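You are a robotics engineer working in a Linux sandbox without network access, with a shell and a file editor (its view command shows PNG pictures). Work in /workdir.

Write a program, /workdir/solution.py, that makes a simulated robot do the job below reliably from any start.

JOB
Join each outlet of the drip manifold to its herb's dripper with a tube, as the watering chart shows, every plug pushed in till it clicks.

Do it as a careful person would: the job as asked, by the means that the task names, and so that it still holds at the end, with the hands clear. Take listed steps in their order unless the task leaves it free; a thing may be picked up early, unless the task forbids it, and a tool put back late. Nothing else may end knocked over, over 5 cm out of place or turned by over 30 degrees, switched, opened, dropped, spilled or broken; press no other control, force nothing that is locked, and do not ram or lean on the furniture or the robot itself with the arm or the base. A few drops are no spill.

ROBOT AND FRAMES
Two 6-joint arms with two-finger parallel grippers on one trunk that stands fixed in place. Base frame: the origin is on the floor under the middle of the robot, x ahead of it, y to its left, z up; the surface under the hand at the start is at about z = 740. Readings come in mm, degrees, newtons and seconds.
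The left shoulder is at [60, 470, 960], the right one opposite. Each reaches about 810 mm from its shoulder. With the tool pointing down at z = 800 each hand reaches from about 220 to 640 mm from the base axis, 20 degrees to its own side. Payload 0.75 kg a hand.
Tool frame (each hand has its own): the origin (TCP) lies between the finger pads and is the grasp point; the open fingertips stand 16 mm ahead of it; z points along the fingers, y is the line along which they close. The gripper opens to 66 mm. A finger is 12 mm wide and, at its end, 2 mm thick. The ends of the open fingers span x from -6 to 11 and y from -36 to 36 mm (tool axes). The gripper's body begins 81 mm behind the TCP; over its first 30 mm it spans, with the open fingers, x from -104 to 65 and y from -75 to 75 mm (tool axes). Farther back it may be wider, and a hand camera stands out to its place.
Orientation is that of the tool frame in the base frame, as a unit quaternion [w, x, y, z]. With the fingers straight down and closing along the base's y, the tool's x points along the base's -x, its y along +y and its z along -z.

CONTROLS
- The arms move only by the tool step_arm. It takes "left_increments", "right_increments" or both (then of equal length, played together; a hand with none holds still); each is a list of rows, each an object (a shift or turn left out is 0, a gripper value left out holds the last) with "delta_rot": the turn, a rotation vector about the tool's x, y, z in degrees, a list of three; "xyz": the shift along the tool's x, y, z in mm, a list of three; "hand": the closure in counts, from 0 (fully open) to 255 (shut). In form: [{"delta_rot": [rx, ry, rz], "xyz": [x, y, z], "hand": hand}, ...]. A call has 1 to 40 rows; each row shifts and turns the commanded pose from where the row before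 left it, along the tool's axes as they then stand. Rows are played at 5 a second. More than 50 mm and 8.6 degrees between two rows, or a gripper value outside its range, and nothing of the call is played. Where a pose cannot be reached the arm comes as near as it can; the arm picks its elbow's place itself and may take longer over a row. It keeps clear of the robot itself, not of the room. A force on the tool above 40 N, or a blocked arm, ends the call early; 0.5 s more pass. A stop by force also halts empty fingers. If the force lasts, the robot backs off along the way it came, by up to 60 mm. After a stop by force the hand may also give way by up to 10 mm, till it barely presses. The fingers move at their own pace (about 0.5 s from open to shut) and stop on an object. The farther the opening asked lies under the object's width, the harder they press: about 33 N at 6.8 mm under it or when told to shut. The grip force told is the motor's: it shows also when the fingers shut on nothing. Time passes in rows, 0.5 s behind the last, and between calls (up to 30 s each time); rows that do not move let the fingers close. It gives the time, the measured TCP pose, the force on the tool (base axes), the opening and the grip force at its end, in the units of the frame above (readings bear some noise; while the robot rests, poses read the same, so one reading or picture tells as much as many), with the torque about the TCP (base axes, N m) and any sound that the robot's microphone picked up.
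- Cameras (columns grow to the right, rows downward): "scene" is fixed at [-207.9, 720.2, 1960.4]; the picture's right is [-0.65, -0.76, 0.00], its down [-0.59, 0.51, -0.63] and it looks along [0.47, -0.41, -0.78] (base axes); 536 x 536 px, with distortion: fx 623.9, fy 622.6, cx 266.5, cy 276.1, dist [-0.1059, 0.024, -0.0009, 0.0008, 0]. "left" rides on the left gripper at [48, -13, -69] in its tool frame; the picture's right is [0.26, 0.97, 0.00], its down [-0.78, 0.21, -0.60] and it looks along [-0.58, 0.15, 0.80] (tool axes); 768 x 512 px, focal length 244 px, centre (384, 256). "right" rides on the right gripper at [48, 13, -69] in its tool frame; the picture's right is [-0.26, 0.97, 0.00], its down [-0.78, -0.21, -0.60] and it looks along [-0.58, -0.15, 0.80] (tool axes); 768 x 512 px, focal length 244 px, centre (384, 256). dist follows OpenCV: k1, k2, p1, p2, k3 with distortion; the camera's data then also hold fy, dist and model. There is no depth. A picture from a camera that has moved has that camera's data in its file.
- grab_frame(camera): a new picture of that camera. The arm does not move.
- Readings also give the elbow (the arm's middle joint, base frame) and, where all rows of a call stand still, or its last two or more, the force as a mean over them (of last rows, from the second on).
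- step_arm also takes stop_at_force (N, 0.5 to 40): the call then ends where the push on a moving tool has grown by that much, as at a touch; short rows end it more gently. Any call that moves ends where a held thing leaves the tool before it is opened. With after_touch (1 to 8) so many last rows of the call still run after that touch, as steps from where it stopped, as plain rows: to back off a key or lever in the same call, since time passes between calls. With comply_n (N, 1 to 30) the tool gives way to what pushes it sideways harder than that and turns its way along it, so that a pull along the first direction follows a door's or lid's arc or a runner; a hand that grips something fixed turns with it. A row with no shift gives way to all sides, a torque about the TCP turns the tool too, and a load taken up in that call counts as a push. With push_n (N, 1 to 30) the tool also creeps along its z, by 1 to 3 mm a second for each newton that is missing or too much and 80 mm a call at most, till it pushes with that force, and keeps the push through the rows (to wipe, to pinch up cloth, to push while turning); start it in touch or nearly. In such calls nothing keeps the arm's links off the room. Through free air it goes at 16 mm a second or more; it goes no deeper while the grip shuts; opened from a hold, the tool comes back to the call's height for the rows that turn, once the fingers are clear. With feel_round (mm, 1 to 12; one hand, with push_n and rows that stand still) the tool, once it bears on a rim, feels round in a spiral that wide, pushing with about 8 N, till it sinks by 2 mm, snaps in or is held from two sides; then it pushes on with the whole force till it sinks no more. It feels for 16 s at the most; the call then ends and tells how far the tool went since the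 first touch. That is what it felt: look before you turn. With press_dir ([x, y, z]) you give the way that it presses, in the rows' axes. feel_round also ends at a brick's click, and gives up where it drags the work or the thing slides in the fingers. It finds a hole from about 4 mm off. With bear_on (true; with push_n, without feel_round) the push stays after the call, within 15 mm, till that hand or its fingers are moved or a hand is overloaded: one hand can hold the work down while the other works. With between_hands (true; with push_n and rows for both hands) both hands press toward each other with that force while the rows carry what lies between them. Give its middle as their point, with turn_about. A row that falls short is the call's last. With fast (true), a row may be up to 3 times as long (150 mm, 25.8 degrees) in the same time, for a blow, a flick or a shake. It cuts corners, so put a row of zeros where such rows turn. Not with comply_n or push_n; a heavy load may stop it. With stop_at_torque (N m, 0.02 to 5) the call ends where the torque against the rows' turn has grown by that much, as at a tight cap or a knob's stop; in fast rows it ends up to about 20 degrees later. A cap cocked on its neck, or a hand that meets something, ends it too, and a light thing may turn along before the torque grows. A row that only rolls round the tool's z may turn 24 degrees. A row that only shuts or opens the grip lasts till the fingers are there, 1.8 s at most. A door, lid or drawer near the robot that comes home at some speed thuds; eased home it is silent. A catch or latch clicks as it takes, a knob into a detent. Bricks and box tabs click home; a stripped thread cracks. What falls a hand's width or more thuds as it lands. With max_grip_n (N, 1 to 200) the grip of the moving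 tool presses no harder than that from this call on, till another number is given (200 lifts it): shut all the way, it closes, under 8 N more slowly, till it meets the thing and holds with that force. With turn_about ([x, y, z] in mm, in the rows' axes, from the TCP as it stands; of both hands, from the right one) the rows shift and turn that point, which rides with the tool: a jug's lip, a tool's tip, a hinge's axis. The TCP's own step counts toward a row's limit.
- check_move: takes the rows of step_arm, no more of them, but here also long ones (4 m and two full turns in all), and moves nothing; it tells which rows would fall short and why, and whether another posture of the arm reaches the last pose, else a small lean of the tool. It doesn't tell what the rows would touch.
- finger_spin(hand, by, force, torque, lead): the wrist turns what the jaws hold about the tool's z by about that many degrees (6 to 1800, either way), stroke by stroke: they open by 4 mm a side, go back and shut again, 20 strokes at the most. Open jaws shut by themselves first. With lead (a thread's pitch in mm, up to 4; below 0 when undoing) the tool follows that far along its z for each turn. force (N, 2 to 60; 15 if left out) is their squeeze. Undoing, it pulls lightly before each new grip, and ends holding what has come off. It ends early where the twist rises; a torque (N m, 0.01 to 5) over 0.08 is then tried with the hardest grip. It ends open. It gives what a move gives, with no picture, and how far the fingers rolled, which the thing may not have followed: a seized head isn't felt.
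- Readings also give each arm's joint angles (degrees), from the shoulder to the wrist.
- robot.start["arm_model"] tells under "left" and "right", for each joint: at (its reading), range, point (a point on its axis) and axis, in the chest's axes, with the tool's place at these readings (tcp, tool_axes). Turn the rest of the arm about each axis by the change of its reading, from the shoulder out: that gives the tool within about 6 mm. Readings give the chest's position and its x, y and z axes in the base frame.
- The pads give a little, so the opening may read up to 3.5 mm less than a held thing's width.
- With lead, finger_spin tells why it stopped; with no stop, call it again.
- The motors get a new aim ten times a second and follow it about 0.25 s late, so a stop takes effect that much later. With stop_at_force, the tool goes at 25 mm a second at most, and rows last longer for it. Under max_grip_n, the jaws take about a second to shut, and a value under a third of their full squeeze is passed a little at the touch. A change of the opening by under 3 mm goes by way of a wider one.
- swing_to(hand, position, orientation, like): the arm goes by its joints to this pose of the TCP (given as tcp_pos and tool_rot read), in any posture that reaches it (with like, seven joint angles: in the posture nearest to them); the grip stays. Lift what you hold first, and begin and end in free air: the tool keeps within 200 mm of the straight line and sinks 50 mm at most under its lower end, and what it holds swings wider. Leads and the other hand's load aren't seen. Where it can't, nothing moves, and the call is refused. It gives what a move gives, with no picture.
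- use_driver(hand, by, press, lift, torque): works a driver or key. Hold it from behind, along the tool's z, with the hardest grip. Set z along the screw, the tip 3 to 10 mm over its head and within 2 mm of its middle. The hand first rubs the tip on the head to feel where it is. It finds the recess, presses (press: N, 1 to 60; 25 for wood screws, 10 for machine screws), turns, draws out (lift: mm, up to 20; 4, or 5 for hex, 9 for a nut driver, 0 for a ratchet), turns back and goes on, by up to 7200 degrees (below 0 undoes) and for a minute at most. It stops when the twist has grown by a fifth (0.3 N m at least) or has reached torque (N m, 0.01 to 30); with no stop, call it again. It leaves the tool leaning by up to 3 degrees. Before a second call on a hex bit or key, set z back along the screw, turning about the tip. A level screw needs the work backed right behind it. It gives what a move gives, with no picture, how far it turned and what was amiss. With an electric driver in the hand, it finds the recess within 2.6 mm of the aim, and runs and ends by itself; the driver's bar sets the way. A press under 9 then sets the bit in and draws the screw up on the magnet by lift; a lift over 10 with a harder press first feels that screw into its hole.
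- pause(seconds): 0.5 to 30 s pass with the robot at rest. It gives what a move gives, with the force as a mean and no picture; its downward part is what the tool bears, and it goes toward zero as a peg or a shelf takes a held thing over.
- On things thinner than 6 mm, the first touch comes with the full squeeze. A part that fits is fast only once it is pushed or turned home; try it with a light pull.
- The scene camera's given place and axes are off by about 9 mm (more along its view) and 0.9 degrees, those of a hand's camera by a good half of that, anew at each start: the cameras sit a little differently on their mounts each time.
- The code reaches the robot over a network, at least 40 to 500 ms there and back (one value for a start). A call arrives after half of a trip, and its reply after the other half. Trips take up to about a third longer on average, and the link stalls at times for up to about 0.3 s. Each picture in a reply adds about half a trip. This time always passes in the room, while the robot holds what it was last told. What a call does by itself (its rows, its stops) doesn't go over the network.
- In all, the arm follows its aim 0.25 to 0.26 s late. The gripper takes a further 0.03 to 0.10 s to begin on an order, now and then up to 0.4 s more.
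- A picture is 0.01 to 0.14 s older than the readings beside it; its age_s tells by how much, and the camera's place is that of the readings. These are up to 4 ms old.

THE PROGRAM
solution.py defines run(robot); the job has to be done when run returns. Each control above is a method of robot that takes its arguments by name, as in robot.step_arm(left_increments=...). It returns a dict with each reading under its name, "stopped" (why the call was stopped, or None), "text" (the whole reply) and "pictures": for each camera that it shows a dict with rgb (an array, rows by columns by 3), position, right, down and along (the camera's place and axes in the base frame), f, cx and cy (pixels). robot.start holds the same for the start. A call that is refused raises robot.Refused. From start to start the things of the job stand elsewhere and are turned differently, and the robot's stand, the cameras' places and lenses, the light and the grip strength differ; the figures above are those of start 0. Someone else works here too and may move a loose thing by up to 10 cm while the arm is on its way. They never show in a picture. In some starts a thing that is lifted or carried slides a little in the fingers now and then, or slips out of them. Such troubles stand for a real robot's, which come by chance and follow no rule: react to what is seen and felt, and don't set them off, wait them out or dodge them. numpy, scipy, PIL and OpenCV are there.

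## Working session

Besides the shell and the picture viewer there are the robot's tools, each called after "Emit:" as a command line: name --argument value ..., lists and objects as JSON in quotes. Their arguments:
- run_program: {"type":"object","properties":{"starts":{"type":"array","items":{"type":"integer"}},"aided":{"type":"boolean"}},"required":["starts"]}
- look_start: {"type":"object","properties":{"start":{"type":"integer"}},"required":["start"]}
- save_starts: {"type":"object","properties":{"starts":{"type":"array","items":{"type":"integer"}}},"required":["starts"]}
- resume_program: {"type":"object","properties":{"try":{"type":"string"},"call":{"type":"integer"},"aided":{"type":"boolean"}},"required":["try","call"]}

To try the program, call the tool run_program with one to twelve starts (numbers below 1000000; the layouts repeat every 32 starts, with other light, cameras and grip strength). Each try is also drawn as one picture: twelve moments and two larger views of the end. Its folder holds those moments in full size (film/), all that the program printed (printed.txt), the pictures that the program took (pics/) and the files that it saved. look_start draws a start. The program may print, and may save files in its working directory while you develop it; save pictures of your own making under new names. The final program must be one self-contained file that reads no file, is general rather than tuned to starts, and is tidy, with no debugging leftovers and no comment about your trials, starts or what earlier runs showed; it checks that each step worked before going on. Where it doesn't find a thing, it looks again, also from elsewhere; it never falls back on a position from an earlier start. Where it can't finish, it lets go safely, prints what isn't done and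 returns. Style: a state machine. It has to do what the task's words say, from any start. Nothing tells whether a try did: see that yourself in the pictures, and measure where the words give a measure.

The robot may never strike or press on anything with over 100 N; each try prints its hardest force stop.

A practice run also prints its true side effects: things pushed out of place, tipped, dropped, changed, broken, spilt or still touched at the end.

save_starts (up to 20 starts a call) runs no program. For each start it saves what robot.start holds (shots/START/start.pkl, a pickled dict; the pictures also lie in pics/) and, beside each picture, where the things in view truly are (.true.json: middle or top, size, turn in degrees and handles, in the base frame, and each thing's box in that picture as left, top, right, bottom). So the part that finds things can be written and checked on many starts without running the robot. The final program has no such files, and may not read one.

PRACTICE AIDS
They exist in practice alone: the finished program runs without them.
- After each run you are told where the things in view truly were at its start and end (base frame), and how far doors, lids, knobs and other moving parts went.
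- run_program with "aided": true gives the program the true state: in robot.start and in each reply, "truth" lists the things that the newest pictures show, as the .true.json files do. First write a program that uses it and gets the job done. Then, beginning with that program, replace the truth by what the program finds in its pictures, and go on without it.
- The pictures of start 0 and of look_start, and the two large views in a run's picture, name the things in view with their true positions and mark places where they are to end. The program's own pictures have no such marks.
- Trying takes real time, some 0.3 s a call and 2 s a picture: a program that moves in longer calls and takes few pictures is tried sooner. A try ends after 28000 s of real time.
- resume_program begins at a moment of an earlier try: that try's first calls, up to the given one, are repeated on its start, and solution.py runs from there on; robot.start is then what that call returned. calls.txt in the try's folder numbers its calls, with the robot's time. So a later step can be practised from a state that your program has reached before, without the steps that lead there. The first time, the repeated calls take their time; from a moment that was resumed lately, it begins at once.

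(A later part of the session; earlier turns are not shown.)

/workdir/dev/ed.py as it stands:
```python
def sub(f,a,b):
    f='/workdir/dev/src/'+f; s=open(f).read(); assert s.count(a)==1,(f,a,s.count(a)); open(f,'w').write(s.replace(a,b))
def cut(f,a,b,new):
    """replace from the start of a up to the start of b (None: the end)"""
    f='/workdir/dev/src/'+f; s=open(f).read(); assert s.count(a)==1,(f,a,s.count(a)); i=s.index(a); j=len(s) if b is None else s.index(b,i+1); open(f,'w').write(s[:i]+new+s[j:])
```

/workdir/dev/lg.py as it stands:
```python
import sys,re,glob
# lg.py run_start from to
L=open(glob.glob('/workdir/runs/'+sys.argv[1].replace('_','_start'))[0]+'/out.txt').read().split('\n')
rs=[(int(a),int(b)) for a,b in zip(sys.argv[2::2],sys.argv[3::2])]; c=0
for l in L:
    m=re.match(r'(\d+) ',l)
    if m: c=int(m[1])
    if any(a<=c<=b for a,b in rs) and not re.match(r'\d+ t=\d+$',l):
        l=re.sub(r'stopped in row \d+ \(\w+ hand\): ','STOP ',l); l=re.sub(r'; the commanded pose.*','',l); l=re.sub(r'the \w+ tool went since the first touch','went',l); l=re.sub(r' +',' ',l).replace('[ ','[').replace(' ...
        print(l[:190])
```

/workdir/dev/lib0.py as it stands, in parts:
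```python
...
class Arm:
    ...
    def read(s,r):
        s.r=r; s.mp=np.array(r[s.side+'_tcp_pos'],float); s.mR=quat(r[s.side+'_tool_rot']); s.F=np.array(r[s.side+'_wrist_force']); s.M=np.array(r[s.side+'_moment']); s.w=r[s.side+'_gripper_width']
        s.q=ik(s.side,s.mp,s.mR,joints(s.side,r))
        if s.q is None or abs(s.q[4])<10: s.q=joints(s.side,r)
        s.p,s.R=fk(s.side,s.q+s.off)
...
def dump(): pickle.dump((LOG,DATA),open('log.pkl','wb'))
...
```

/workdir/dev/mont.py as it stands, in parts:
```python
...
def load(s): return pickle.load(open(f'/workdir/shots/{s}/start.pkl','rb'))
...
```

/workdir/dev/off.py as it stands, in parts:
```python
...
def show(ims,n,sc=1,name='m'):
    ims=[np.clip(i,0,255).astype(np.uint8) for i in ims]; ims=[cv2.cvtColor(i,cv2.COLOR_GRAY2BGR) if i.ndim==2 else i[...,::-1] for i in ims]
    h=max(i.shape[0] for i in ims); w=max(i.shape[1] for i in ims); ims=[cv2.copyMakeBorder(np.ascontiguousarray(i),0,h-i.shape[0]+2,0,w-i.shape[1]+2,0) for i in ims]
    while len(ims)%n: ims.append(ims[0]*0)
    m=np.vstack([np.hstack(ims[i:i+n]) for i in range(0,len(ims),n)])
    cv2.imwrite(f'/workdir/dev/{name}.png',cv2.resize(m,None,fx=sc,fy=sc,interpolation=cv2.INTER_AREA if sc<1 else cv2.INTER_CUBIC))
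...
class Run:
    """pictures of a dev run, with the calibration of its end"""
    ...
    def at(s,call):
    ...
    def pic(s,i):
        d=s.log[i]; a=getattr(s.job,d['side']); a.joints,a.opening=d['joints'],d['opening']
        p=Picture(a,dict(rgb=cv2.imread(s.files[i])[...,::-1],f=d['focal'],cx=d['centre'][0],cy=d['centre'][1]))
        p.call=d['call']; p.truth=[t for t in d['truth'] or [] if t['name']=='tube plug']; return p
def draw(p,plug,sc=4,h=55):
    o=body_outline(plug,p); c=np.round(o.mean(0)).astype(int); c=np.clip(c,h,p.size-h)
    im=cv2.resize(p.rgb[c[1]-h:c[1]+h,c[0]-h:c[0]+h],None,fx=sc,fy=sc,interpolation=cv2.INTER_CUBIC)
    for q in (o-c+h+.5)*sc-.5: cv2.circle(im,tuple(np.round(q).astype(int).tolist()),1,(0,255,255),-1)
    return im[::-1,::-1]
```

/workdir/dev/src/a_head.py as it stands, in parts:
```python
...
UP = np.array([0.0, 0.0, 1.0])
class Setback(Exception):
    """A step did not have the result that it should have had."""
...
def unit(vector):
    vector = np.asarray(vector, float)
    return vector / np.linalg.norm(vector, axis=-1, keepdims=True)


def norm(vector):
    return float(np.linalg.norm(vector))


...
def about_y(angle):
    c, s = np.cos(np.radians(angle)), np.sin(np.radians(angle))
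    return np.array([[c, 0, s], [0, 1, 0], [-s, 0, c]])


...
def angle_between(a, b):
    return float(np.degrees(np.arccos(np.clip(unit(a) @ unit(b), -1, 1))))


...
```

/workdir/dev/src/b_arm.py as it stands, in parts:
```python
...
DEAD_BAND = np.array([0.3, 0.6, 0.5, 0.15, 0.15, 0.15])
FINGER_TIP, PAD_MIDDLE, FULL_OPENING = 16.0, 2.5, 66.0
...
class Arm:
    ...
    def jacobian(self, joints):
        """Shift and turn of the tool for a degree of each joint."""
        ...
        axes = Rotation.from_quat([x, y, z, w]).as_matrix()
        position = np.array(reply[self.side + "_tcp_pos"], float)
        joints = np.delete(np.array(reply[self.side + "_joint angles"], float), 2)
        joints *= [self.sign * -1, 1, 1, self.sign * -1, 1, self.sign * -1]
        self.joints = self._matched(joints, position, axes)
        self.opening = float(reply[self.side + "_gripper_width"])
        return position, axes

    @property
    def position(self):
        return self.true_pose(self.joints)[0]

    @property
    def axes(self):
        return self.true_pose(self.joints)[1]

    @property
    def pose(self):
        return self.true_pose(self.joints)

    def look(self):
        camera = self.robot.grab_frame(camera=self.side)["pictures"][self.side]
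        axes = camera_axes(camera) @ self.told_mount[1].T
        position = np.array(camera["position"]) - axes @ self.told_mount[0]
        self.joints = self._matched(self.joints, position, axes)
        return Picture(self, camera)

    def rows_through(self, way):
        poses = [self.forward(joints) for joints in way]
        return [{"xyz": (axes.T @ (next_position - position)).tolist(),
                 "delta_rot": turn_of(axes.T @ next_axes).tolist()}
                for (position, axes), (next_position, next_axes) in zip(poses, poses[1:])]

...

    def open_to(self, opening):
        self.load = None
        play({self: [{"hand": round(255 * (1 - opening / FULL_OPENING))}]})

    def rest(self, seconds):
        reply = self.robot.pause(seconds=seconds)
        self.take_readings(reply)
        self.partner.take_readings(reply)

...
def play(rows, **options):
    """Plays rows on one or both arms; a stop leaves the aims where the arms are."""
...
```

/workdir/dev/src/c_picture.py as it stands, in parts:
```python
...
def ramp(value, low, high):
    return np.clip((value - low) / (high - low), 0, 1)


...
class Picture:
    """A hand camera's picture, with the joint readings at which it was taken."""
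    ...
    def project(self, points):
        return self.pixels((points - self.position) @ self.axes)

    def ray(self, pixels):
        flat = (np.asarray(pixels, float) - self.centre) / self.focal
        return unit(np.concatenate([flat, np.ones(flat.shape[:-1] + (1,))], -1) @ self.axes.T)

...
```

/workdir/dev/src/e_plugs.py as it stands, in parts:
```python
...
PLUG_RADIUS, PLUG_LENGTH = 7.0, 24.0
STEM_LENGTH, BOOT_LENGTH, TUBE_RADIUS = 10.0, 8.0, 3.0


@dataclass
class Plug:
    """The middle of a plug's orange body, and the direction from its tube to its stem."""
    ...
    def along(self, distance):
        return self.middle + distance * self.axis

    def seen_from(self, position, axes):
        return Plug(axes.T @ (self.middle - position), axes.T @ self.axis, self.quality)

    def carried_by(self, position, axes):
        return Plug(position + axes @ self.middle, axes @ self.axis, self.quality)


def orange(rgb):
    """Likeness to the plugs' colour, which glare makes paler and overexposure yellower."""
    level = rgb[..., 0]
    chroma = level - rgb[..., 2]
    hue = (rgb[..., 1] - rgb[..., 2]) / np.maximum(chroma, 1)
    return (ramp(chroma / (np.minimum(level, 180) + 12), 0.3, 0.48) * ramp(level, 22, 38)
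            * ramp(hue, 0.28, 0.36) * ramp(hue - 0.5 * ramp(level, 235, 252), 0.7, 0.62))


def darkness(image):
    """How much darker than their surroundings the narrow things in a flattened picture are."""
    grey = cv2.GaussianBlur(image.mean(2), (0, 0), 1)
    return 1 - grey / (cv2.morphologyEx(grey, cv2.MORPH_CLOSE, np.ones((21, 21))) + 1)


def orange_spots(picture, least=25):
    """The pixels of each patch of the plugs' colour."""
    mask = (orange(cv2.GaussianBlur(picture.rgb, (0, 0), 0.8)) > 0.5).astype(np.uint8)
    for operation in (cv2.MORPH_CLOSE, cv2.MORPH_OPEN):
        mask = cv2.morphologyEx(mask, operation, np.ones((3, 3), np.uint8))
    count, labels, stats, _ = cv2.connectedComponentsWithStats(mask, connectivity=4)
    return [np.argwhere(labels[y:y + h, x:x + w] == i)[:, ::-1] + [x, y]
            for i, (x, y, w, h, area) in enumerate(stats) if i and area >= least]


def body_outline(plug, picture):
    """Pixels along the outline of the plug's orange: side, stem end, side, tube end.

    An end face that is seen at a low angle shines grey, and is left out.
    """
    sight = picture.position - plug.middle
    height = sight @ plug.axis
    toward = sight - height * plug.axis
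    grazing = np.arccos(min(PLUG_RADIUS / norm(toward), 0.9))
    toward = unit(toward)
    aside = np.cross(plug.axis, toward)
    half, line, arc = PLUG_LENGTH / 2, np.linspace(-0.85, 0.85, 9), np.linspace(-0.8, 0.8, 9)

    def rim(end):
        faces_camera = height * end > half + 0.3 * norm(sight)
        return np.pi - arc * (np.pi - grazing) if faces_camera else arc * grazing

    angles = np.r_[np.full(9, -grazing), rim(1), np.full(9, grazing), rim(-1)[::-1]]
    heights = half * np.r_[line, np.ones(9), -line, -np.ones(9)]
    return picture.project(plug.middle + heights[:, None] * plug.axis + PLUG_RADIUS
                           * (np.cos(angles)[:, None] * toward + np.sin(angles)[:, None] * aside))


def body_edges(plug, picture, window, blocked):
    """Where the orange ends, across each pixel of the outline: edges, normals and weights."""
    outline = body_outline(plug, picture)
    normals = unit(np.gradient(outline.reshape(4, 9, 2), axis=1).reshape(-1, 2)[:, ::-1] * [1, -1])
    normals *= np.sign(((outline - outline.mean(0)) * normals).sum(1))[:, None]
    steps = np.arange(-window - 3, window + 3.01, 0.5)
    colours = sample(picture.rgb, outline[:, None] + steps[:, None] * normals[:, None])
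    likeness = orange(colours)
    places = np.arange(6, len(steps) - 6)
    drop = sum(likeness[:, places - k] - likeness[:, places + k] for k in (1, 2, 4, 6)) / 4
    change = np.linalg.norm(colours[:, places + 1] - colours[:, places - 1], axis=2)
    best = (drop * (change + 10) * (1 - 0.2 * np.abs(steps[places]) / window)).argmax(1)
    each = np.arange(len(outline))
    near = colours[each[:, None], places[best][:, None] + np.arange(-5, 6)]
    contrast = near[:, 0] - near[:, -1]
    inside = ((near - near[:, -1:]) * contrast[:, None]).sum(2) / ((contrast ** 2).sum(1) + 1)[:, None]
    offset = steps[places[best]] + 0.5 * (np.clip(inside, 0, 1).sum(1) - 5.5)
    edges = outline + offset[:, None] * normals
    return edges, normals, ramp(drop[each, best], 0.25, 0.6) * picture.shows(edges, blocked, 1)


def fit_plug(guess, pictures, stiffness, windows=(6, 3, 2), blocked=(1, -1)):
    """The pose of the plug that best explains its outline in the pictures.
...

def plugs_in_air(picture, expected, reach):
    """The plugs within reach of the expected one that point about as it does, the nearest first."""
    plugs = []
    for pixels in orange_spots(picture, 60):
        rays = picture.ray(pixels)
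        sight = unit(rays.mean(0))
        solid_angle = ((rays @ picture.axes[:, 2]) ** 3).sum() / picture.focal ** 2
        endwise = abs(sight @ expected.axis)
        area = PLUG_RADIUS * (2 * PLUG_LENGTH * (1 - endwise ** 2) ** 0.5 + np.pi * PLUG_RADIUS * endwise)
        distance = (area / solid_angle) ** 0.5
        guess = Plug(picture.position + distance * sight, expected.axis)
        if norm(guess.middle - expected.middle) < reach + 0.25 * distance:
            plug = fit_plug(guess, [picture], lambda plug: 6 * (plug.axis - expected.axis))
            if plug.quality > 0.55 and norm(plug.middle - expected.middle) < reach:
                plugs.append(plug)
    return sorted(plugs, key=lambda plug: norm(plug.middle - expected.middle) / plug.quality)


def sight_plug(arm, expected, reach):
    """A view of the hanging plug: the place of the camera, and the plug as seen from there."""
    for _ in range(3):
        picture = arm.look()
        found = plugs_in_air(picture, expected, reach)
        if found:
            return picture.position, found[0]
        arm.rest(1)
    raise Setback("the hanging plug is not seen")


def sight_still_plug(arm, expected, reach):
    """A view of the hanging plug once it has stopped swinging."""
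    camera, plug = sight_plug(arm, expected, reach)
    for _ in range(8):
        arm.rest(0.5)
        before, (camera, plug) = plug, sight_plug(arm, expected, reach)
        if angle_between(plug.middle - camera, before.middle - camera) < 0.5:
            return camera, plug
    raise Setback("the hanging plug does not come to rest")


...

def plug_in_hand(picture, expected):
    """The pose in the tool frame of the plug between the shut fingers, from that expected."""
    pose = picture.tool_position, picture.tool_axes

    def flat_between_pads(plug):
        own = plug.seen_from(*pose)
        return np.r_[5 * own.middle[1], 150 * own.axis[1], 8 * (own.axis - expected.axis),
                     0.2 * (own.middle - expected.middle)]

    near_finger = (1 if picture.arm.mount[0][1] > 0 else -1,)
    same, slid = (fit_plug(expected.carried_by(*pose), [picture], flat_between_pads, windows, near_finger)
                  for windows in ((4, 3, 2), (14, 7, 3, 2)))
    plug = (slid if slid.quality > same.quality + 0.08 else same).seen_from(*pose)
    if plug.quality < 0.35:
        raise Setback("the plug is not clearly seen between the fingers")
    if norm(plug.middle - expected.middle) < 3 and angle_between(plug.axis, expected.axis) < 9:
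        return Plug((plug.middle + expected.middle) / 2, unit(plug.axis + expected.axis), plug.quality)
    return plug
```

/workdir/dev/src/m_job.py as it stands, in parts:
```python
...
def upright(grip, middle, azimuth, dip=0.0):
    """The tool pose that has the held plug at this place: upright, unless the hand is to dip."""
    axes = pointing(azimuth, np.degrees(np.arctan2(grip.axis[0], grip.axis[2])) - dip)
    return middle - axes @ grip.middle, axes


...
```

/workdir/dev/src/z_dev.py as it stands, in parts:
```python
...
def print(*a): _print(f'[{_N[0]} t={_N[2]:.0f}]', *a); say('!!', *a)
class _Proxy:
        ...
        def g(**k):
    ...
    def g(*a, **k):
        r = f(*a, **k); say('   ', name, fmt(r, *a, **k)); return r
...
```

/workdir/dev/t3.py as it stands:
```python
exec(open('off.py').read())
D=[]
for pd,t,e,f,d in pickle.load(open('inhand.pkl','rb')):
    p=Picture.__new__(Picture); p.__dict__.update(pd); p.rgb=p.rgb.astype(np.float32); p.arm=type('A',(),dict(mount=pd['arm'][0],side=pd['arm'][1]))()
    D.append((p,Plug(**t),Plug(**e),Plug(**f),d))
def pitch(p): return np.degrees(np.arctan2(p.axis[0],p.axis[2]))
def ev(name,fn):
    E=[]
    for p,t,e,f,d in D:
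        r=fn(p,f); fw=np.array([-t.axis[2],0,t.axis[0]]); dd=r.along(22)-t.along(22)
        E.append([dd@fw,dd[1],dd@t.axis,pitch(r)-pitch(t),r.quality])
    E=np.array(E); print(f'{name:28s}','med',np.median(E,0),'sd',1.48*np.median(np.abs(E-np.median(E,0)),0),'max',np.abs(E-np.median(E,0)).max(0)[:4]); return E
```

View /workdir/dev/m.png

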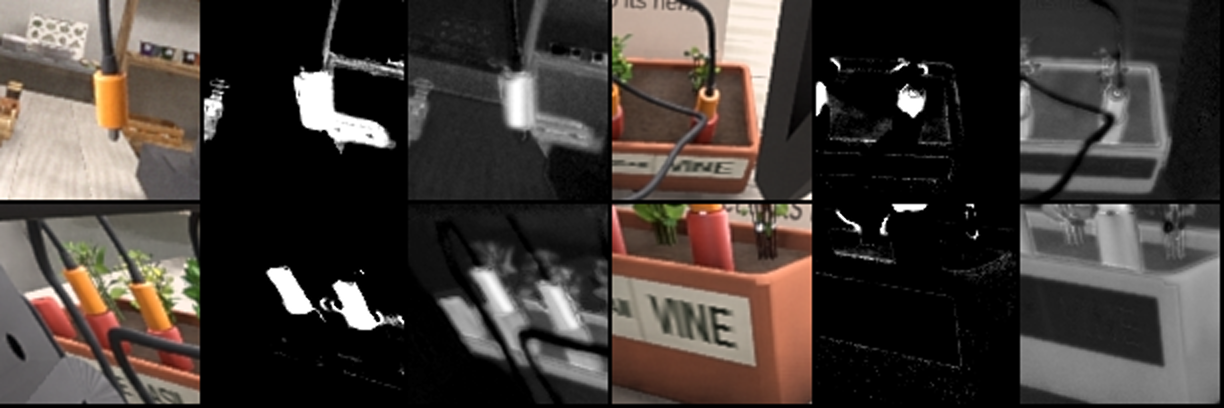

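```bash
cd /workdir/dev; cp -r src src_022; cat > air.py <<'E'
# evaluates plugs_in_air on logged pictures of aided runs
exec(open('off.py').read())
import re
bad=[];E=[]
for name in sys.argv[1:]:
    R=Run(name); L=open(R.dir+'/out.txt').read().split('\n'); first=False
    for k,l in enumerate(L):
        if l.startswith('== TAKE'): first=True
        m=re.match(r'(\d+) PIC (\d+)',l)
        if m and 'plugs_in_air' in L[k+1]:
            j=R.at(int(m[1])); p=R.pic(int(m[2])); v=re.findall(r"\[([^][]*)\]",L[k+1].split('exp')[1])
            e=Plug(np.fromstring(v[0],sep=' '),unit(np.fromstring(v[1],sep=' ')))
            reach=(60 if e.middle[2]<930 else 120) if first else 40
            t=min(p.truth,key=lambda t:norm(t['centre']-e.middle),default=None)
            t0=time.time(); f=plugs_in_air(p,e,reach); dt=time.time()-t0
            if f and t:
                d=f[0].middle-t['centre']; s=unit(f[0].middle-p.position); tilt=angle_between(f[0].axis,-UP)
                E.append([d@s,norm(d-(d@s)*s),tilt-t['tilt'],f[0].quality,len(f),dt,norm(f[0].middle-p.position)])
            if not f or not t or norm(d)>22: print(name,m[2],t and (t['centre'],t['tilt']),[(x.middle.round(),round(x.quality,2)) for x in f])
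            if f: first=False
E=np.array(E)
for lo,hi in ((0,125),(125,170),(170,400)):
    e=E[(E[:,-1]>lo)&(E[:,-1]<hi)]; print(len(e),np.median(e,0),e.std(0),'minq',e[:,3].min().round(2))
E
python air.py 021_start0 021_start3 022_start0 022_start3 022_start4 022_start5 | tail -4
cat > e.py <<'E'
exec(open('ed.py').read())
cut('e_plugs.py','def orange(rgb):','def darkness','''def vividness(rgb):
    """How pure an orange this is. Glare makes the plugs paler, and overexposure yellower."""
    level = rgb[..., 0]
    chroma = level - rgb[..., 2]
    hue = (rgb[..., 1] - rgb[..., 2]) / np.maximum(chroma, 1)
    return (np.minimum(chroma / (np.minimum(level, 180) + 12), 0.8) * ramp(level, 18, 34)
            * ramp(hue, 0.26, 0.36) * ramp(hue - 0.5 * ramp(level, 235, 252), 0.72, 0.62))


def orange(rgb):
    return ramp(vividness(rgb), 0.3, 0.48)


''')
cut('e_plugs.py','def orange_spots','def body_outline','''def orange_spots(picture, least, floors=(0.39,)):
    """The pixels of each patch that is more vivid than one of the floors."""
    image, spots = vividness(cv2.GaussianBlur(picture.rgb, (0, 0), 0.8)), []
    for floor in floors:
        mask = (image > floor).astype(np.uint8)
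        for operation in (cv2.MORPH_CLOSE, cv2.MORPH_OPEN):
            mask = cv2.morphologyEx(mask, operation, np.ones((3, 3), np.uint8))
        _, labels, stats, _ = cv2.connectedComponentsWithStats(mask, connectivity=4)
        spots += [np.argwhere(labels[y:y + h, x:x + w] == i)[:, ::-1] + [x, y]
                  for i, (x, y, w, h, area) in enumerate(stats) if i and area >= least]
    return spots


''')
sub('e_plugs.py','''    likeness = orange(colours)
''','''    likeness = 0.6 * orange(colours) + 0.4 * ramp(vividness(colours), 0.5, 0.7)
''')
sub('e_plugs.py','ramp(drop[each, best], 0.25, 0.6)','ramp(drop[each, best], 0.15, 0.4)')
cut('e_plugs.py','def plugs_in_air','def sight_plug','''def plugs_in_air(picture, expected, reach):
    """The plugs within reach of the expected one that point about as it does, the likeliest first."""
    plugs = []
    for pixels in orange_spots(picture, 60, (0.39, 0.6)):
        rays = picture.ray(pixels)
        sight = unit(rays.mean(0))
        solid_angle = ((rays @ picture.axes[:, 2]) ** 3).sum() / picture.focal ** 2
        endwise = sight @ expected.axis
        sidewise = (1 - endwise ** 2) ** 0.5
        area = PLUG_RADIUS * (2 * PLUG_LENGTH * sidewise + np.pi * PLUG_RADIUS * abs(endwise))
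        distance = (area / solid_angle) ** 0.5
        longest = np.linalg.eigh(np.cov(rays.T))[1][:, -1]
        axis = endwise * sight + sidewise * longest * np.sign(longest @ expected.axis)
        guess = Plug(picture.position + distance * sight,
                     axis if angle_between(axis, expected.axis) < 70 else expected.axis)
        if norm(guess.middle - expected.middle) < reach + 0.25 * distance:
            plug = fit_plug(guess, [picture], lambda plug: 6 * (plug.axis - expected.axis))
            if plug.quality > 0.55 and norm(plug.middle - expected.middle) < reach:
                plugs.append(plug)
    return sorted(plugs, key=lambda plug: norm(plug.middle - expected.middle) / reach - 3 * plug.quality)


''')
E
python e.py;python air.py 021_start0 021_start3 022_start0 022_start3 022_start4 022_start5
```

```text
022_start4 139 ([353.0, 22.0, 992.0], 25) []
68 [ -0.34   3.5   -0.26   0.86   1.     0.02 109.52] [15.96 17.57  3.1   0.06  0.    0.01 11.25] minq 0.69
50 [  1.34   4.35  -2.44   0.86   1.     0.02 135.49] [15.72 42.1   7.19  0.07  0.    0.01  5.33] minq 0.67
30 [  2.89   4.08  -4.28   0.86   1.     0.04 226.85] [13.72 39.14  8.09  0.09  0.    0.03 14.06] minq 0.58
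022_start3 52 ([336.0, -26.0, 894.0], 10) [(array([333.,  -3., 883.]), 0.89), (array([332.,   3., 880.]), 0.86)]
022_start3 113 ([295.0, -32.0, 1007.0], 56) []
022_start3 114 ([295.0, -32.0, 1007.0], 56) []
022_start3 115 ([295.0, -32.0, 1007.0], 56) []
022_start3 116 ([295.0, -32.0, 1007.0], 56) []
022_start3 117 ([295.0, -32.0, 1007.0], 56) []
022_start3 118 ([295.0, -32.0, 1007.0], 56) []
022_start4 16 ([372.0, -40.0, 988.0], 3) []
022_start4 18 ([368.0, -42.0, 987.0], 3) []
022_start4 19 ([368.0, -42.0, 986.0], 3) []
022_start4 77 ([276.0, -16.0, 1138.0], 46) [(array([354.,  43., 977.]), 0.89), (array([354.,  44., 978.]), 0.89)]
022_start4 78 ([276.0, -15.0, 1138.0], 46) [(array([355.,  44., 977.]), 0.81)]
022_start4 79 ([276.0, -15.0, 1138.0], 46) [(array([354.,  45., 978.]), 0.89)]
022_start4 85 ([432.0, 115.0, 800.0], 2) [(array([352., 157., 909.]), 0.92), (array([352., 157., 909.]), 0.89)]
022_start4 86 ([432.0, 115.0, 800.0], 2) [(array([357., 167., 911.]), 0.86), (array([357., 167., 911.]), 0.86)]
022_start4 87 ([432.0, 115.0, 800.0], 2) [(array([356., 167., 911.]), 0.86), (array([356., 167., 911.]), 0.86)]
022_start4 88 ([432.0, 115.0, 800.0], 2) [(array([357., 165., 910.]), 0.89), (array([357., 165., 910.]), 0.89)]
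022_start4 89 ([432.0, 115.0, 800.0], 2) [(array([357., 164., 910.]), 0.89), (array([357., 164., 910.]), 0.89)]
022_start4 137 ([353.0, 15.0, 990.0], 21) []
022_start4 138 ([353.0, 22.0, 992.0], 25) []
022_start4 139 ([353.0, 22.0, 992.0], 25) []
68 [ -0.04   3.64  -0.25   0.89   2.     0.04 109.31] [15.94 17.57  3.02  0.06  0.    0.01 11.31] minq 0.67
51 [  1.79   3.85  -2.4    0.89   2.     0.04 136.43] [15.49 41.77  7.23  0.05  0.27  0.01  5.17] minq 0.72
46 [ -1.9    4.65  -1.36   0.88   2.     0.06 220.23] [12.16 31.92  6.66  0.08  0.51  0.03 13.87] minq 0.61
```

```bash
cd /workdir/dev; cat > e.py <<'E'
exec(open('off.py').read())
ims=[]
for n,ii in (('022_start4',(16,18,19)),('022_start3',(52,))):
  R=Run(n)
  for i in ii:
    R.at(R.log[i]['call']); p=R.pic(i); t=min(p.truth,key=lambda t:norm(np.array(t['centre'])-[350,-30,950])); c=np.clip(np.round(p.project(np.array(t['centre'],float))).astype(int),60,p.size-60)
    im=p.rgb[c[1]-60:c[1]+60,c[0]-60:c[0]+60][::-1,::-1]
    ims+=[im,vividness(im)*300]
    print(im[60,40:80:2].round().astype(int).tolist())
show(ims,4,2.5)
E
python e.py
```

```text
[[203, 199, 192], [205, 202, 195], [209, 202, 198], [208, 178, 161], [171, 102, 49], [191, 108, 38], [237, 146, 59], [254, 173, 77], [254, 198, 108], [255, 226, 152], [255, 241, 188], [255, 241, 208], [219, 209, 199], [217, 209, 203], [216, 210, 205], [213, 208, 203], [212, 207, 201], [211, 206, 199], [211, 205, 200], [212, 207, 201]]
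[[162, 90, 34], [183, 105, 40], [199, 115, 43], [214, 126, 48], [223, 133, 53], [231, 140, 60], [240, 149, 72], [249, 162, 88], [255, 176, 106], [255, 188, 118], [255, 198, 127], [254, 203, 134], [246, 214, 175], [214, 204, 196], [209, 204, 198], [206, 201, 196], [207, 202, 196], [208, 202, 198], [206, 201, 196], [206, 201, 197]]
[[192, 111, 42], [212, 123, 46], [228, 133, 51], [241, 144, 57], [249, 152, 64], [255, 161, 76], [254, 170, 90], [255, 184, 109], [255, 198, 124], [255, 209, 134], [255, 218, 142], [255, 232, 181], [229, 218, 205], [222, 216, 209], [221, 215, 208], [219, 213, 208], [219, 213, 208], [219, 213, 208], [219, 213, 208], [218, 213, 208]]
[[210, 198, 187], [210, 198, 186], [207, 195, 181], [206, 195, 182], [204, 192, 180], [216, 205, 193], [223, 197, 179], [166, 101, 53], [178, 98, 33], [221, 129, 47], [250, 152, 55], [254, 165, 62], [255, 185, 84], [255, 209, 125], [221, 200, 167], [208, 193, 181], [202, 187, 174], [208, 195, 183], [212, 199, 188], [209, 197, 185]]
```

View /workdir/dev/m.png

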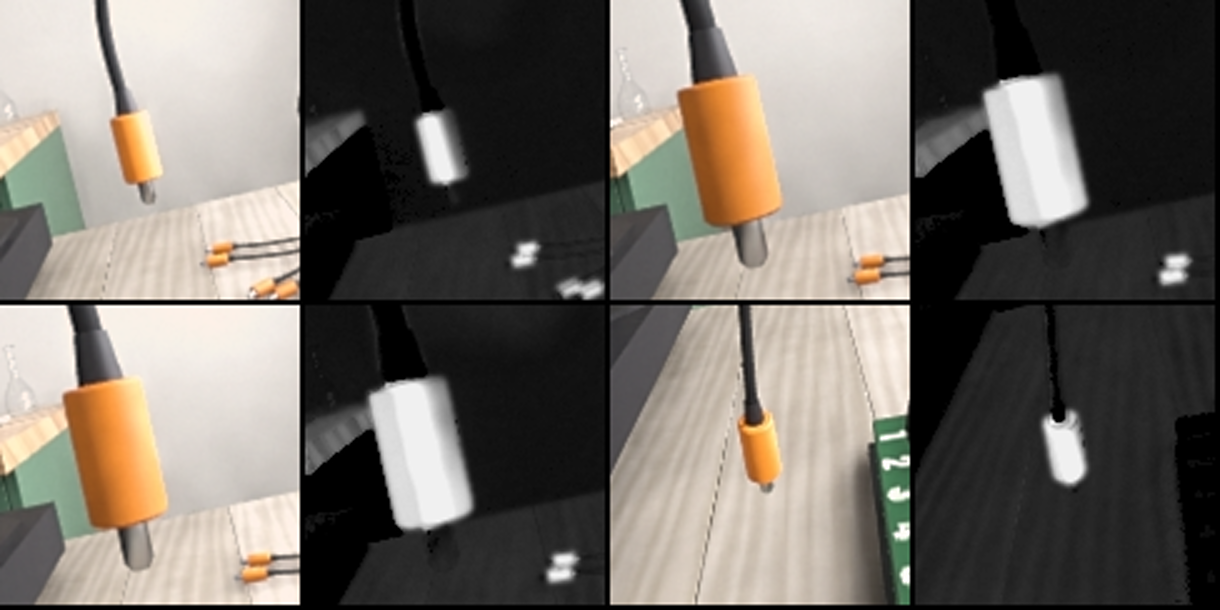

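```bash
cd /workdir/dev; python lg.py 022_4 36 56 | grep -v "^[0-9]* t="; cat > e.py <<'E'
exec(open('off.py').read())
R=Run('022_start4'); ims=[]
fp=fit_plug
def fit_plug(g,*a,**k):
    r=fp(g,*a,**k); print('  ',g.middle,g.axis,'->',r.middle,r.axis,r.quality); ims.append(draw(a[0][0],r)); return r
for i in (16,18,19):
    R.at(R.log[i]['call']); p=R.pic(i); print(i,p.position); plugs_in_air(p,Plug(np.array([368,-42,987.]),-UP),80)
show(ims,3,0.8)
E
python e.py
```

```text
 settled [-0.5 0.6 0.1]
== PRESENT call 39 outlet 5 real 116
== TAKE call 40 outlet 5 real 127
43 PIC 16 right (372, -40, 988, 3) (292, 6, 1125, 19)
 plugs_in_air [363.1 -0.4 982.2] [-1 32 -95] q=0.69 exp [354.1 -34.4 975. ] [0 0 -100] q=1.00
45 PIC 17 right (369, -42, 987, 3) (292, 6, 1126, 19)
 plugs_in_air [364.2 -38.9 988.5] [0 4 -100] q=1.00 exp [363.1 -0.4 982.2] [-1 16 -99] q=1.00
47 PIC 18 right (368, -42, 987, 3) (292, 6, 1126, 19)
 plugs_in_air [362.7 -41.1 988.1] [1 2 -100] q=1.00 exp [363.1 -0.4 982.2] [-1 16 -99] q=1.00
49 PIC 19 right (368, -42, 986, 3) (291, 6, 1126, 19)
 plugs_in_air [362.3 -41.1 987.4] [0 2 -100] q=0.97 exp [363.1 -0.4 982.2] [-1 16 -99] q=1.00
 merged [362.3 -41.1 987.4] [0 2 -100] q=1.00
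 merged [362.3 -41.1 987.4] [0 2 -100] q=1.00
51 PIC 20 right (367, -42, 985, 3) (291, 6, 1126, 19)
 plugs_in_air [364.8 -43.1 986.6] [2 -3 -100] q=0.92 exp [362.3 -41.1 987.4] [0 2 -100] q=1.00
 merged [363.4 -46.6 987.5] [2 -2 -100] q=1.00
 merged [363.4 -46.6 987.5] [2 -2 -100] q=1.00
 merged [363.4 -46.6 987.5] [2 -2 -100] q=1.00
54 PIC 21 right (367, -42, 985, 3) (291, 6, 1126, 19)
 plugs_in_air [364.2 -40.7 985.6] [1 -2 -100] q=0.92 exp [363.4 -46.6 987.5] [2 -2 -100] q=1.00
 merged [362.8 -44.2 986.8] [1 -1 -100] q=1.00
56 PIC 22 right (368, -42, 985, 3) (291, 6, 1126, 19)
 plug_in_hand [4.2 -0.6 18.3] pitch 50 q=0.75 exp [6.2 0. 12.9] pitch 49 q=1.00
== CARRY call 56 outlet 5 real 180
16 [ 380.38 -258.3  1024.34]
   [363.91  -7.62 983.83] [ 0.07  0.01 -1.  ] -> [364.63 -26.5  987.04] [-0.05 -0.16 -0.99] 0.4722222222222222
   [360.27  40.67 976.24] [ 0.05  0.   -1.  ] -> [364.6  -26.73 987.1 ] [-0.05 -0.16 -0.99] 0.5
18 [ 377.66 -149.31 1004.29]
   [362.59 -41.21 987.66] [ 0.02  0.   -1.  ] -> [362.75 -41.63 988.09] [ 0.02 -0.09 -1.  ] 0.9722222222222222
   [361.04 -32.22 985.93] [ 0.06  0.01 -1.  ] -> [362.75 -41.64 988.11] [ 0.02 -0.09 -1.  ] 0.9722222222222222
19 [ 377.87 -149.22 1004.33]
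   [362.19 -41.2  986.88] [ 0.03  0.01 -1.  ] -> [362.42 -41.81 987.23] [ 0.02 -0.13 -0.99] 1.0
   [360.19 -30.53 984.71] [ 0.07  0.01 -1.  ] -> [362.42 -41.82 987.22] [ 0.02 -0.13 -0.99] 0.9722222222222222
```

```bash
cd /workdir/dev; cat > mkair.py <<'E'
exec(open('off.py').read())
import re
D=[]
for name in sys.argv[1:]:
    R=Run(name); L=open(R.dir+'/out.txt').read().split('\n')
    for k,l in enumerate(L):
        m=re.match(r'(\d+) PIC (\d+)',l)
        if m and 'plugs_in_air' in L[k+1]:
            j=R.at(int(m[1])); p=R.pic(int(m[2])); v=re.findall(r"\[([^][]*)\]",L[k+1].split('exp')[1]); e=np.fromstring(v[0],sep=' ')
            t=min(p.truth,key=lambda t:norm(t['centre']-e),default=None)
            if t and norm(t['centre']-e)<80 and (not D or norm(D[-1][0]['position']-p.position)>8):
                D.append(({**p.__dict__,'arm':(p.arm.mount,p.arm.side),'rgb':p.rgb.astype(np.float16),'truth':None},t,name,int(m[2])))
pickle.dump(D,open('air.pkl','wb')); print(len(D))
E
python mkair.py 021_start0 021_start3 022_start0 022_start3 022_start4 022_start5
cat >> t3.py <<'E'
A=[]
for pd,t,n,i in pickle.load(open('air.pkl','rb')):
    p=Picture.__new__(Picture); p.__dict__.update(pd); p.rgb=p.rgb.astype(np.float32); A.append((p,t,n,i))
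def air():
    E=[];miss=[]
    for p,t,n,i in A:
        f=plugs_in_air(p,Plug(np.array(t['centre'],float),-UP),70)
        if f: d=f[0].middle-t['centre']; s=unit(f[0].middle-p.position); E.append([d@s,angle_between(f[0].axis,-UP)-t['tilt'],f[0].quality,norm(f[0].middle-p.position)])
        else: miss.append((n[-1],i))
    E=np.array(E)
    for lo,hi in ((0,170),(170,400)):
        e=E[(E[:,-1]>lo)&(E[:,-1]<hi)][:,:3]; print('  air',len(e),np.median(e,0),e.std(0),'max',np.abs(e[:,0]).max().round(),'minq',np.sort(e[:,2])[:3].round(2))
    print('  miss',miss)
E
cat > e.py <<'E'
exec(open('t3.py').read())
src=open('src/e_plugs.py').read()
old='0.6 * orange(colours) + 0.4 * ramp(vividness(colours), 0.5, 0.7)'
for new,hue in ((old,0.5),('ramp(vividness(colours),.15,.65)',0.5),('ramp(vividness(colours),.15,.65)',0.3),('ramp(vividness(colours),.12,.6)**.7',0.5),('ramp(vividness(colours),.1,.75)',0.5)):
    exec(src.replace(old,new).replace('hue - 0.5 *',f'hue - {hue} *'))
    ev(new[-25:],lambda p,f:plug_in_hand(p,Plug(f.middle+0.,f.axis))); air()
E
python e.py
```

```text
107
dness(colours), 0.5, 0.7)    med [ 0.29 -0.   -1.27  1.09  0.74] sd [2.21 0.45 1.2  1.88 0.06] max [4.48 3.52 2.22 7.63]
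  air 82 [ 0.97 -0.47  0.88] [3.78 2.71 0.05] max 10.0 minq [0.69 0.78 0.78]
  air 24 [ 4.81 -4.4   0.9 ] [6.6  4.97 0.09] max 15.0 minq [0.61 0.64 0.75]
  miss [('4', 16)]
vidness(colours),.15,.65)    med [ 0.33 -0.   -1.27  1.16  0.72] sd [2.23 0.38 1.24 2.06 0.04] max [4.34 3.53 2.26 6.63]
  air 82 [ 0.74 -0.61  0.89] [3.76 2.56 0.05] max 10.0 minq [0.75 0.75 0.78]
  air 25 [ 2.69 -3.76  0.92] [6.37 5.26 0.09] max 15.0 minq [0.67 0.67 0.69]
  miss []
vidness(colours),.15,.65)    med [ 0.33 -0.   -1.27  1.16  0.72] sd [2.23 0.38 1.24 2.06 0.04] max [4.34 3.53 2.26 6.63]
  air 82 [ 0.74 -0.57  0.89] [3.69 2.6  0.06] max 10.0 minq [0.75 0.75 0.75]
  air 25 [ 2.69 -3.76  0.92] [6.38 5.16 0.09] max 15.0 minq [0.61 0.64 0.72]
  miss []Traceback (most recent call last):
  File "/workdir/dev/e.py", line 6, in <module>
    ev(new[-25:],lambda p,f:plug_in_hand(p,Plug(f.middle+0.,f.axis))); air()
    ~~^^^^^^^^^^^^^^^^^^^^^^^^^^^^^^^^^^^^^^^^^^^^^^^^^^^^^^^^^^^^^^^
  File "<string>", line 10, in ev
  File "/workdir/dev/e.py", line 6, in <lambda>
    ev(new[-25:],lambda p,f:plug_in_hand(p,Plug(f.middle+0.,f.axis))); air()
                            ~~~~~~~~~~~~^^^^^^^^^^^^^^^^^^^^^^^^^^^^
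  File "<string>", line 252, in plug_in_hand
Setback: the plug is not clearly seen between the fingers
```

```bash
cd /workdir/dev; sed -i 's/likeness = 0.6 \* orange(colours) + 0.4 \* ramp(vividness(colours), 0.5, 0.7)/likeness = ramp(vividness(colours), 0.15, 0.65)/' src/e_plugs.py; cat > e.py <<'E'
exec(open('off.py').read())
np.set_printoptions(precision=3)
R=Run('022_start4')
for ii in ((17,18,19),(118,119,120),(121,122,123),(124,125,126)):
    print([R.log[i]['joints']-R.log[ii[0]]['joints'] for i in ii[1:]])
E
python e.py; sed -n '58,66p;84,90p' ../runs/022_start4/calls.txt | cut -c1-260; python lg.py 022_4 57 66
```

```text
[array([-0.002,  0.088, -0.274, -0.222,  0.003,  0.079]), array([-0.017,  0.11 , -0.308, -0.179,  0.007,  0.019])]
[array([-0.012,  0.042, -0.086, -0.044,  0.04 ,  0.037]), array([-0.033,  0.057, -0.155, -0.033,  0.04 ,  0.014])]
[array([ 0.001,  0.052, -0.131, -0.037,  0.064,  0.052]), array([ 0.023,  0.095, -0.217, -0.028,  0.115,  0.062])]
[array([-0.017,  0.035, -0.104, -0.016,  0.027, -0.004]), array([-0.029,  0.052, -0.163, -0.033,  0.052,  0.016])]
58 71.2 s grab_frame
59 72.6 s step_arm
60 72.7 s grab_frame
61 74.1 s step_arm
62 80.1 s step_arm
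63 81.1 s step_arm
64 83.0 s step_arm
65 84.0 s step_arm
66 87.8 s step_arm
84 110.2 s grab_frame
85 111.8 s step_arm
86 111.8 s grab_frame
87 113.1 s step_arm
88 118.8 s step_arm
89 119.6 s step_arm
90 121.2 s step_arm
57 t=71 l14 [449 92 1134] F=[4 -4 3] w=3.1 r14 [502 33 914] F=[0 2 2] w=12.4
== INSERT call 57 outlet 5 real 191
58 PIC 23 right (506, 36, 894, 3) (434, 107, 1068, 21)
 plug_in_hand [4.7 -0.4 17.4] pitch 51 q=0.67 exp [4.2 -0.6 18.3] pitch 50 q=0.75
 socket_top [526.2 79.2 819. ] moved [1.8 -0.5 0. ]
59 t=73 r4 [518 64 881] F=[-5 -5 0] w=12.4
60 PIC 24 right (522, 68, 861, 1) (436, 108, 1068, 19)
 plug_in_hand [4.7 -0.5 17.5] pitch 51 q=0.67 exp [4.7 -0.4 17.4] pitch 51 q=0.67
 socket_top [526.9 80.4 819.2] moved [0.7 1.2 0.2]
61 t=74 r3 [524 76 868] F=[-6 -6 1] w=12.4
62 t=80 r5 [524 75 849] F=[-3 -6 5] w=12.6 went: [-0.6, -1.2, -7.8] heard: snap STOP sank
63 t=81 r1 [525 74 848] F=[-4 -4 1] w=35.5
64 t=83 r6 [507 36 853] F=[5 5 -2] w=35.5
65 t=84 r2 [480 -18 893] F=[3 4 -3] w=35.5
== PRESENT call 65 outlet 5 real 245
66 t=88 l16 [332 38 970] F=[1 -1 3] w=3.1
== TAKE call 66 outlet 5 real 258
```

```bash
cd /workdir/dev; cat > e.py <<'E'
exec(open('ed.py').read())
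sub('b_arm.py','''    def open_to(self, opening):''','''    def poise(self, direction):
        """Leads each joint only as a push in this direction needs it, so that the push goes straight."""
        rates = np.linalg.lstsq(self.jacobian(self.joints), np.r_[direction, 0, 0, 0], rcond=1e-3)[0]
        way = [self.aim, self.joints + DEAD_BAND * np.clip(rates / 0.03, -1, 1)]
        self.aim = way[1]
        play({self: self.rows_through(way)})

    def open_to(self, opening):''')
cut('e_plugs.py','def sight_plug','def sight_still_plug','''def sight_plug(arm, expected, reach):
    """A view of the hanging plug: the place of the camera, and the plug as seen from there."""
    for _ in range(2):
        picture = arm.look()
        found = plugs_in_air(picture, expected, reach)
        if found:
            return picture.position, found[0]
        arm.rest(1)
    raise Setback("the hanging plug is not seen")


''')
cut('e_plugs.py','def plug_in_hand',None,'''def plug_in_hand(picture, expected):
    """The pose in the tool frame of the plug between the shut fingers; it may have slid or turned."""
    pose = picture.tool_position, picture.tool_axes
    near_finger = (1 if picture.arm.mount[0][1] > 0 else -1,)

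    def fitted(guess, windows, trust):
        def flat_between_pads(plug):
            own = plug.seen_from(*pose)
            return np.r_[5 * own.middle[1], 150 * own.axis[1], 60 * trust * (own.axis - guess.axis),
                         trust * (own.middle - guess.middle)]

        return fit_plug(guess.carried_by(*pose), [picture], flat_between_pads, windows,
                        near_finger).seen_from(*pose)

    plug = fitted(expected, (5, 3, 2), 0.25)
    if plug.quality < 0.66:
        moved = max((fitted(Plug(GRIP_POINT + about_y(pivot) @ (expected.along(slide) - GRIP_POINT),
                                 about_y(pivot) @ expected.axis), (10, 5, 3, 2), 0.1)
                     for pivot in (0, 22, -22, 44, -44) for slide in (0, -7, 7)), key=lambda plug: plug.quality)
        plug = moved if moved.quality > plug.quality + 0.08 else plug
    if plug.quality < 0.35:
        raise Setback("the plug is not clearly seen between the fingers")
    if norm(plug.middle - expected.middle) < 2.5 and angle_between(plug.axis, expected.axis) < 6:
        return Plug((plug.middle + expected.middle) / 2, unit(plug.axis + expected.axis), plug.quality)
    return plug


''')
sub('e_plugs.py','''TUBE_RADIUS = 10.0, 8.0, 3.0
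''','''TUBE_RADIUS = 10.0, 8.0, 3.0
GRIP_POINT = np.array([PAD_MIDDLE, 0, 4.0])
''')
sub('e_plugs.py','''    def seen_from(self''','''    @property
    def pitch(self):
        """Of a plug in the tool frame: the pitch of the fingers at which it stands upright."""
        return float(np.degrees(np.arctan2(self.axis[0], self.axis[2])))

    def seen_from(self''')
E
python e.py; cat > e.py <<'E'
exec(open('t3.py').read())
ev('new',lambda p,f:plug_in_hand(p,f))
import re
ims=[]
for n,calls in (('022_start3',(61,69,132,175,345,362)),('022_start4',(348,356))):
    R=Run(n); L=open(R.dir+'/out.txt').read().split('\n')
    for k,l in enumerate(L):
        m=re.match(r'(\d+) PIC (\d+)',l)
        if m and any(a<=int(m[1])<=b for a,b in zip(calls[::2],calls[1::2])) and ('plug_in_hand' in L[k+1] or 'INSERT' in L[k+1]):
            j=R.at(int(m[1])); p=R.pic(int(m[2]))
            if p.opening<10 or p.opening>15: continue
            try: g=plug_in_hand(p,Plug(np.array([9.,0,12]),about_y(50)@UP))
            except Setback: g=Plug(np.array([9.,0,12]),about_y(50)@UP,0)
            w=g.carried_by(p.tool_position,p.tool_axes); t=min(p.truth,key=lambda t:norm(t['centre']-w.middle))
            print(n,m[2],g.middle,round(g.pitch),round(g.quality,2),'tilt',round(angle_between(w.axis,-UP)),t['tilt'],(w.middle-t['centre']).round(),'hand',round(angle_between(p.tool_axes[:,2],-UP))); ims.append(draw(p,w,2,70))
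show(ims[:16],4)
E
python e.py
```

```text
new                          med [ 0.11 -0.02 -1.1   0.95  0.72] sd [2.35 0.57 1.41 2.07 0.04] max [16.94  3.57 12.3  70.44]
022_start3 24 [10.79 -0.33 10.43] 60 0.72 tilt 7 7 [3. 0. 2.] hand 53
022_start3 25 [10.99 -0.08  9.52] 59 0.75 tilt 4 6 [ 3. -2.  3.] hand 54
022_start3 45 [ 7.9  -0.31 10.75] 17 0.75 tilt 37 33 [ 1. -1.  2.] hand 54
022_start3 46 [ 9.58 -0.1  14.45] -4 0.75 tilt 57 33 [ 2.  1. -2.] hand 54
022_start3 47 [ 7.94 -0.14 10.62] 16 0.69 tilt 39 35 [ 2. -1.  2.] hand 55
022_start3 48 [ 6.56 -0.33  9.82] -3 0.69 tilt 59 57 [ 2. -2.  2.] hand 56
022_start3 107 [7.78 0.03 6.64] 78 0.64 tilt 41 37 [3. 1. 0.] hand 37
022_start3 108 [ 4.35  1.22 10.5 ] 87 0.61 tilt 18 5 [7. 1. 1.] hand 69
022_start3 109 [4.64 1.19 8.97] 73 0.67 tilt 12 23 [7. 1. 0.] hand 61
022_start3 110 [ 3.04  1.48 11.02] 87 0.61 tilt 24 21 [8. 1. 1.] hand 63
022_start4 113 [6.8  0.12 8.  ] 61 0.61 tilt 21 22 [-2.  1.  0.] hand 40
022_start4 114 [7.18 0.14 7.59] 67 0.75 tilt 4 1 [-2.  1.  1.] hand 63
```

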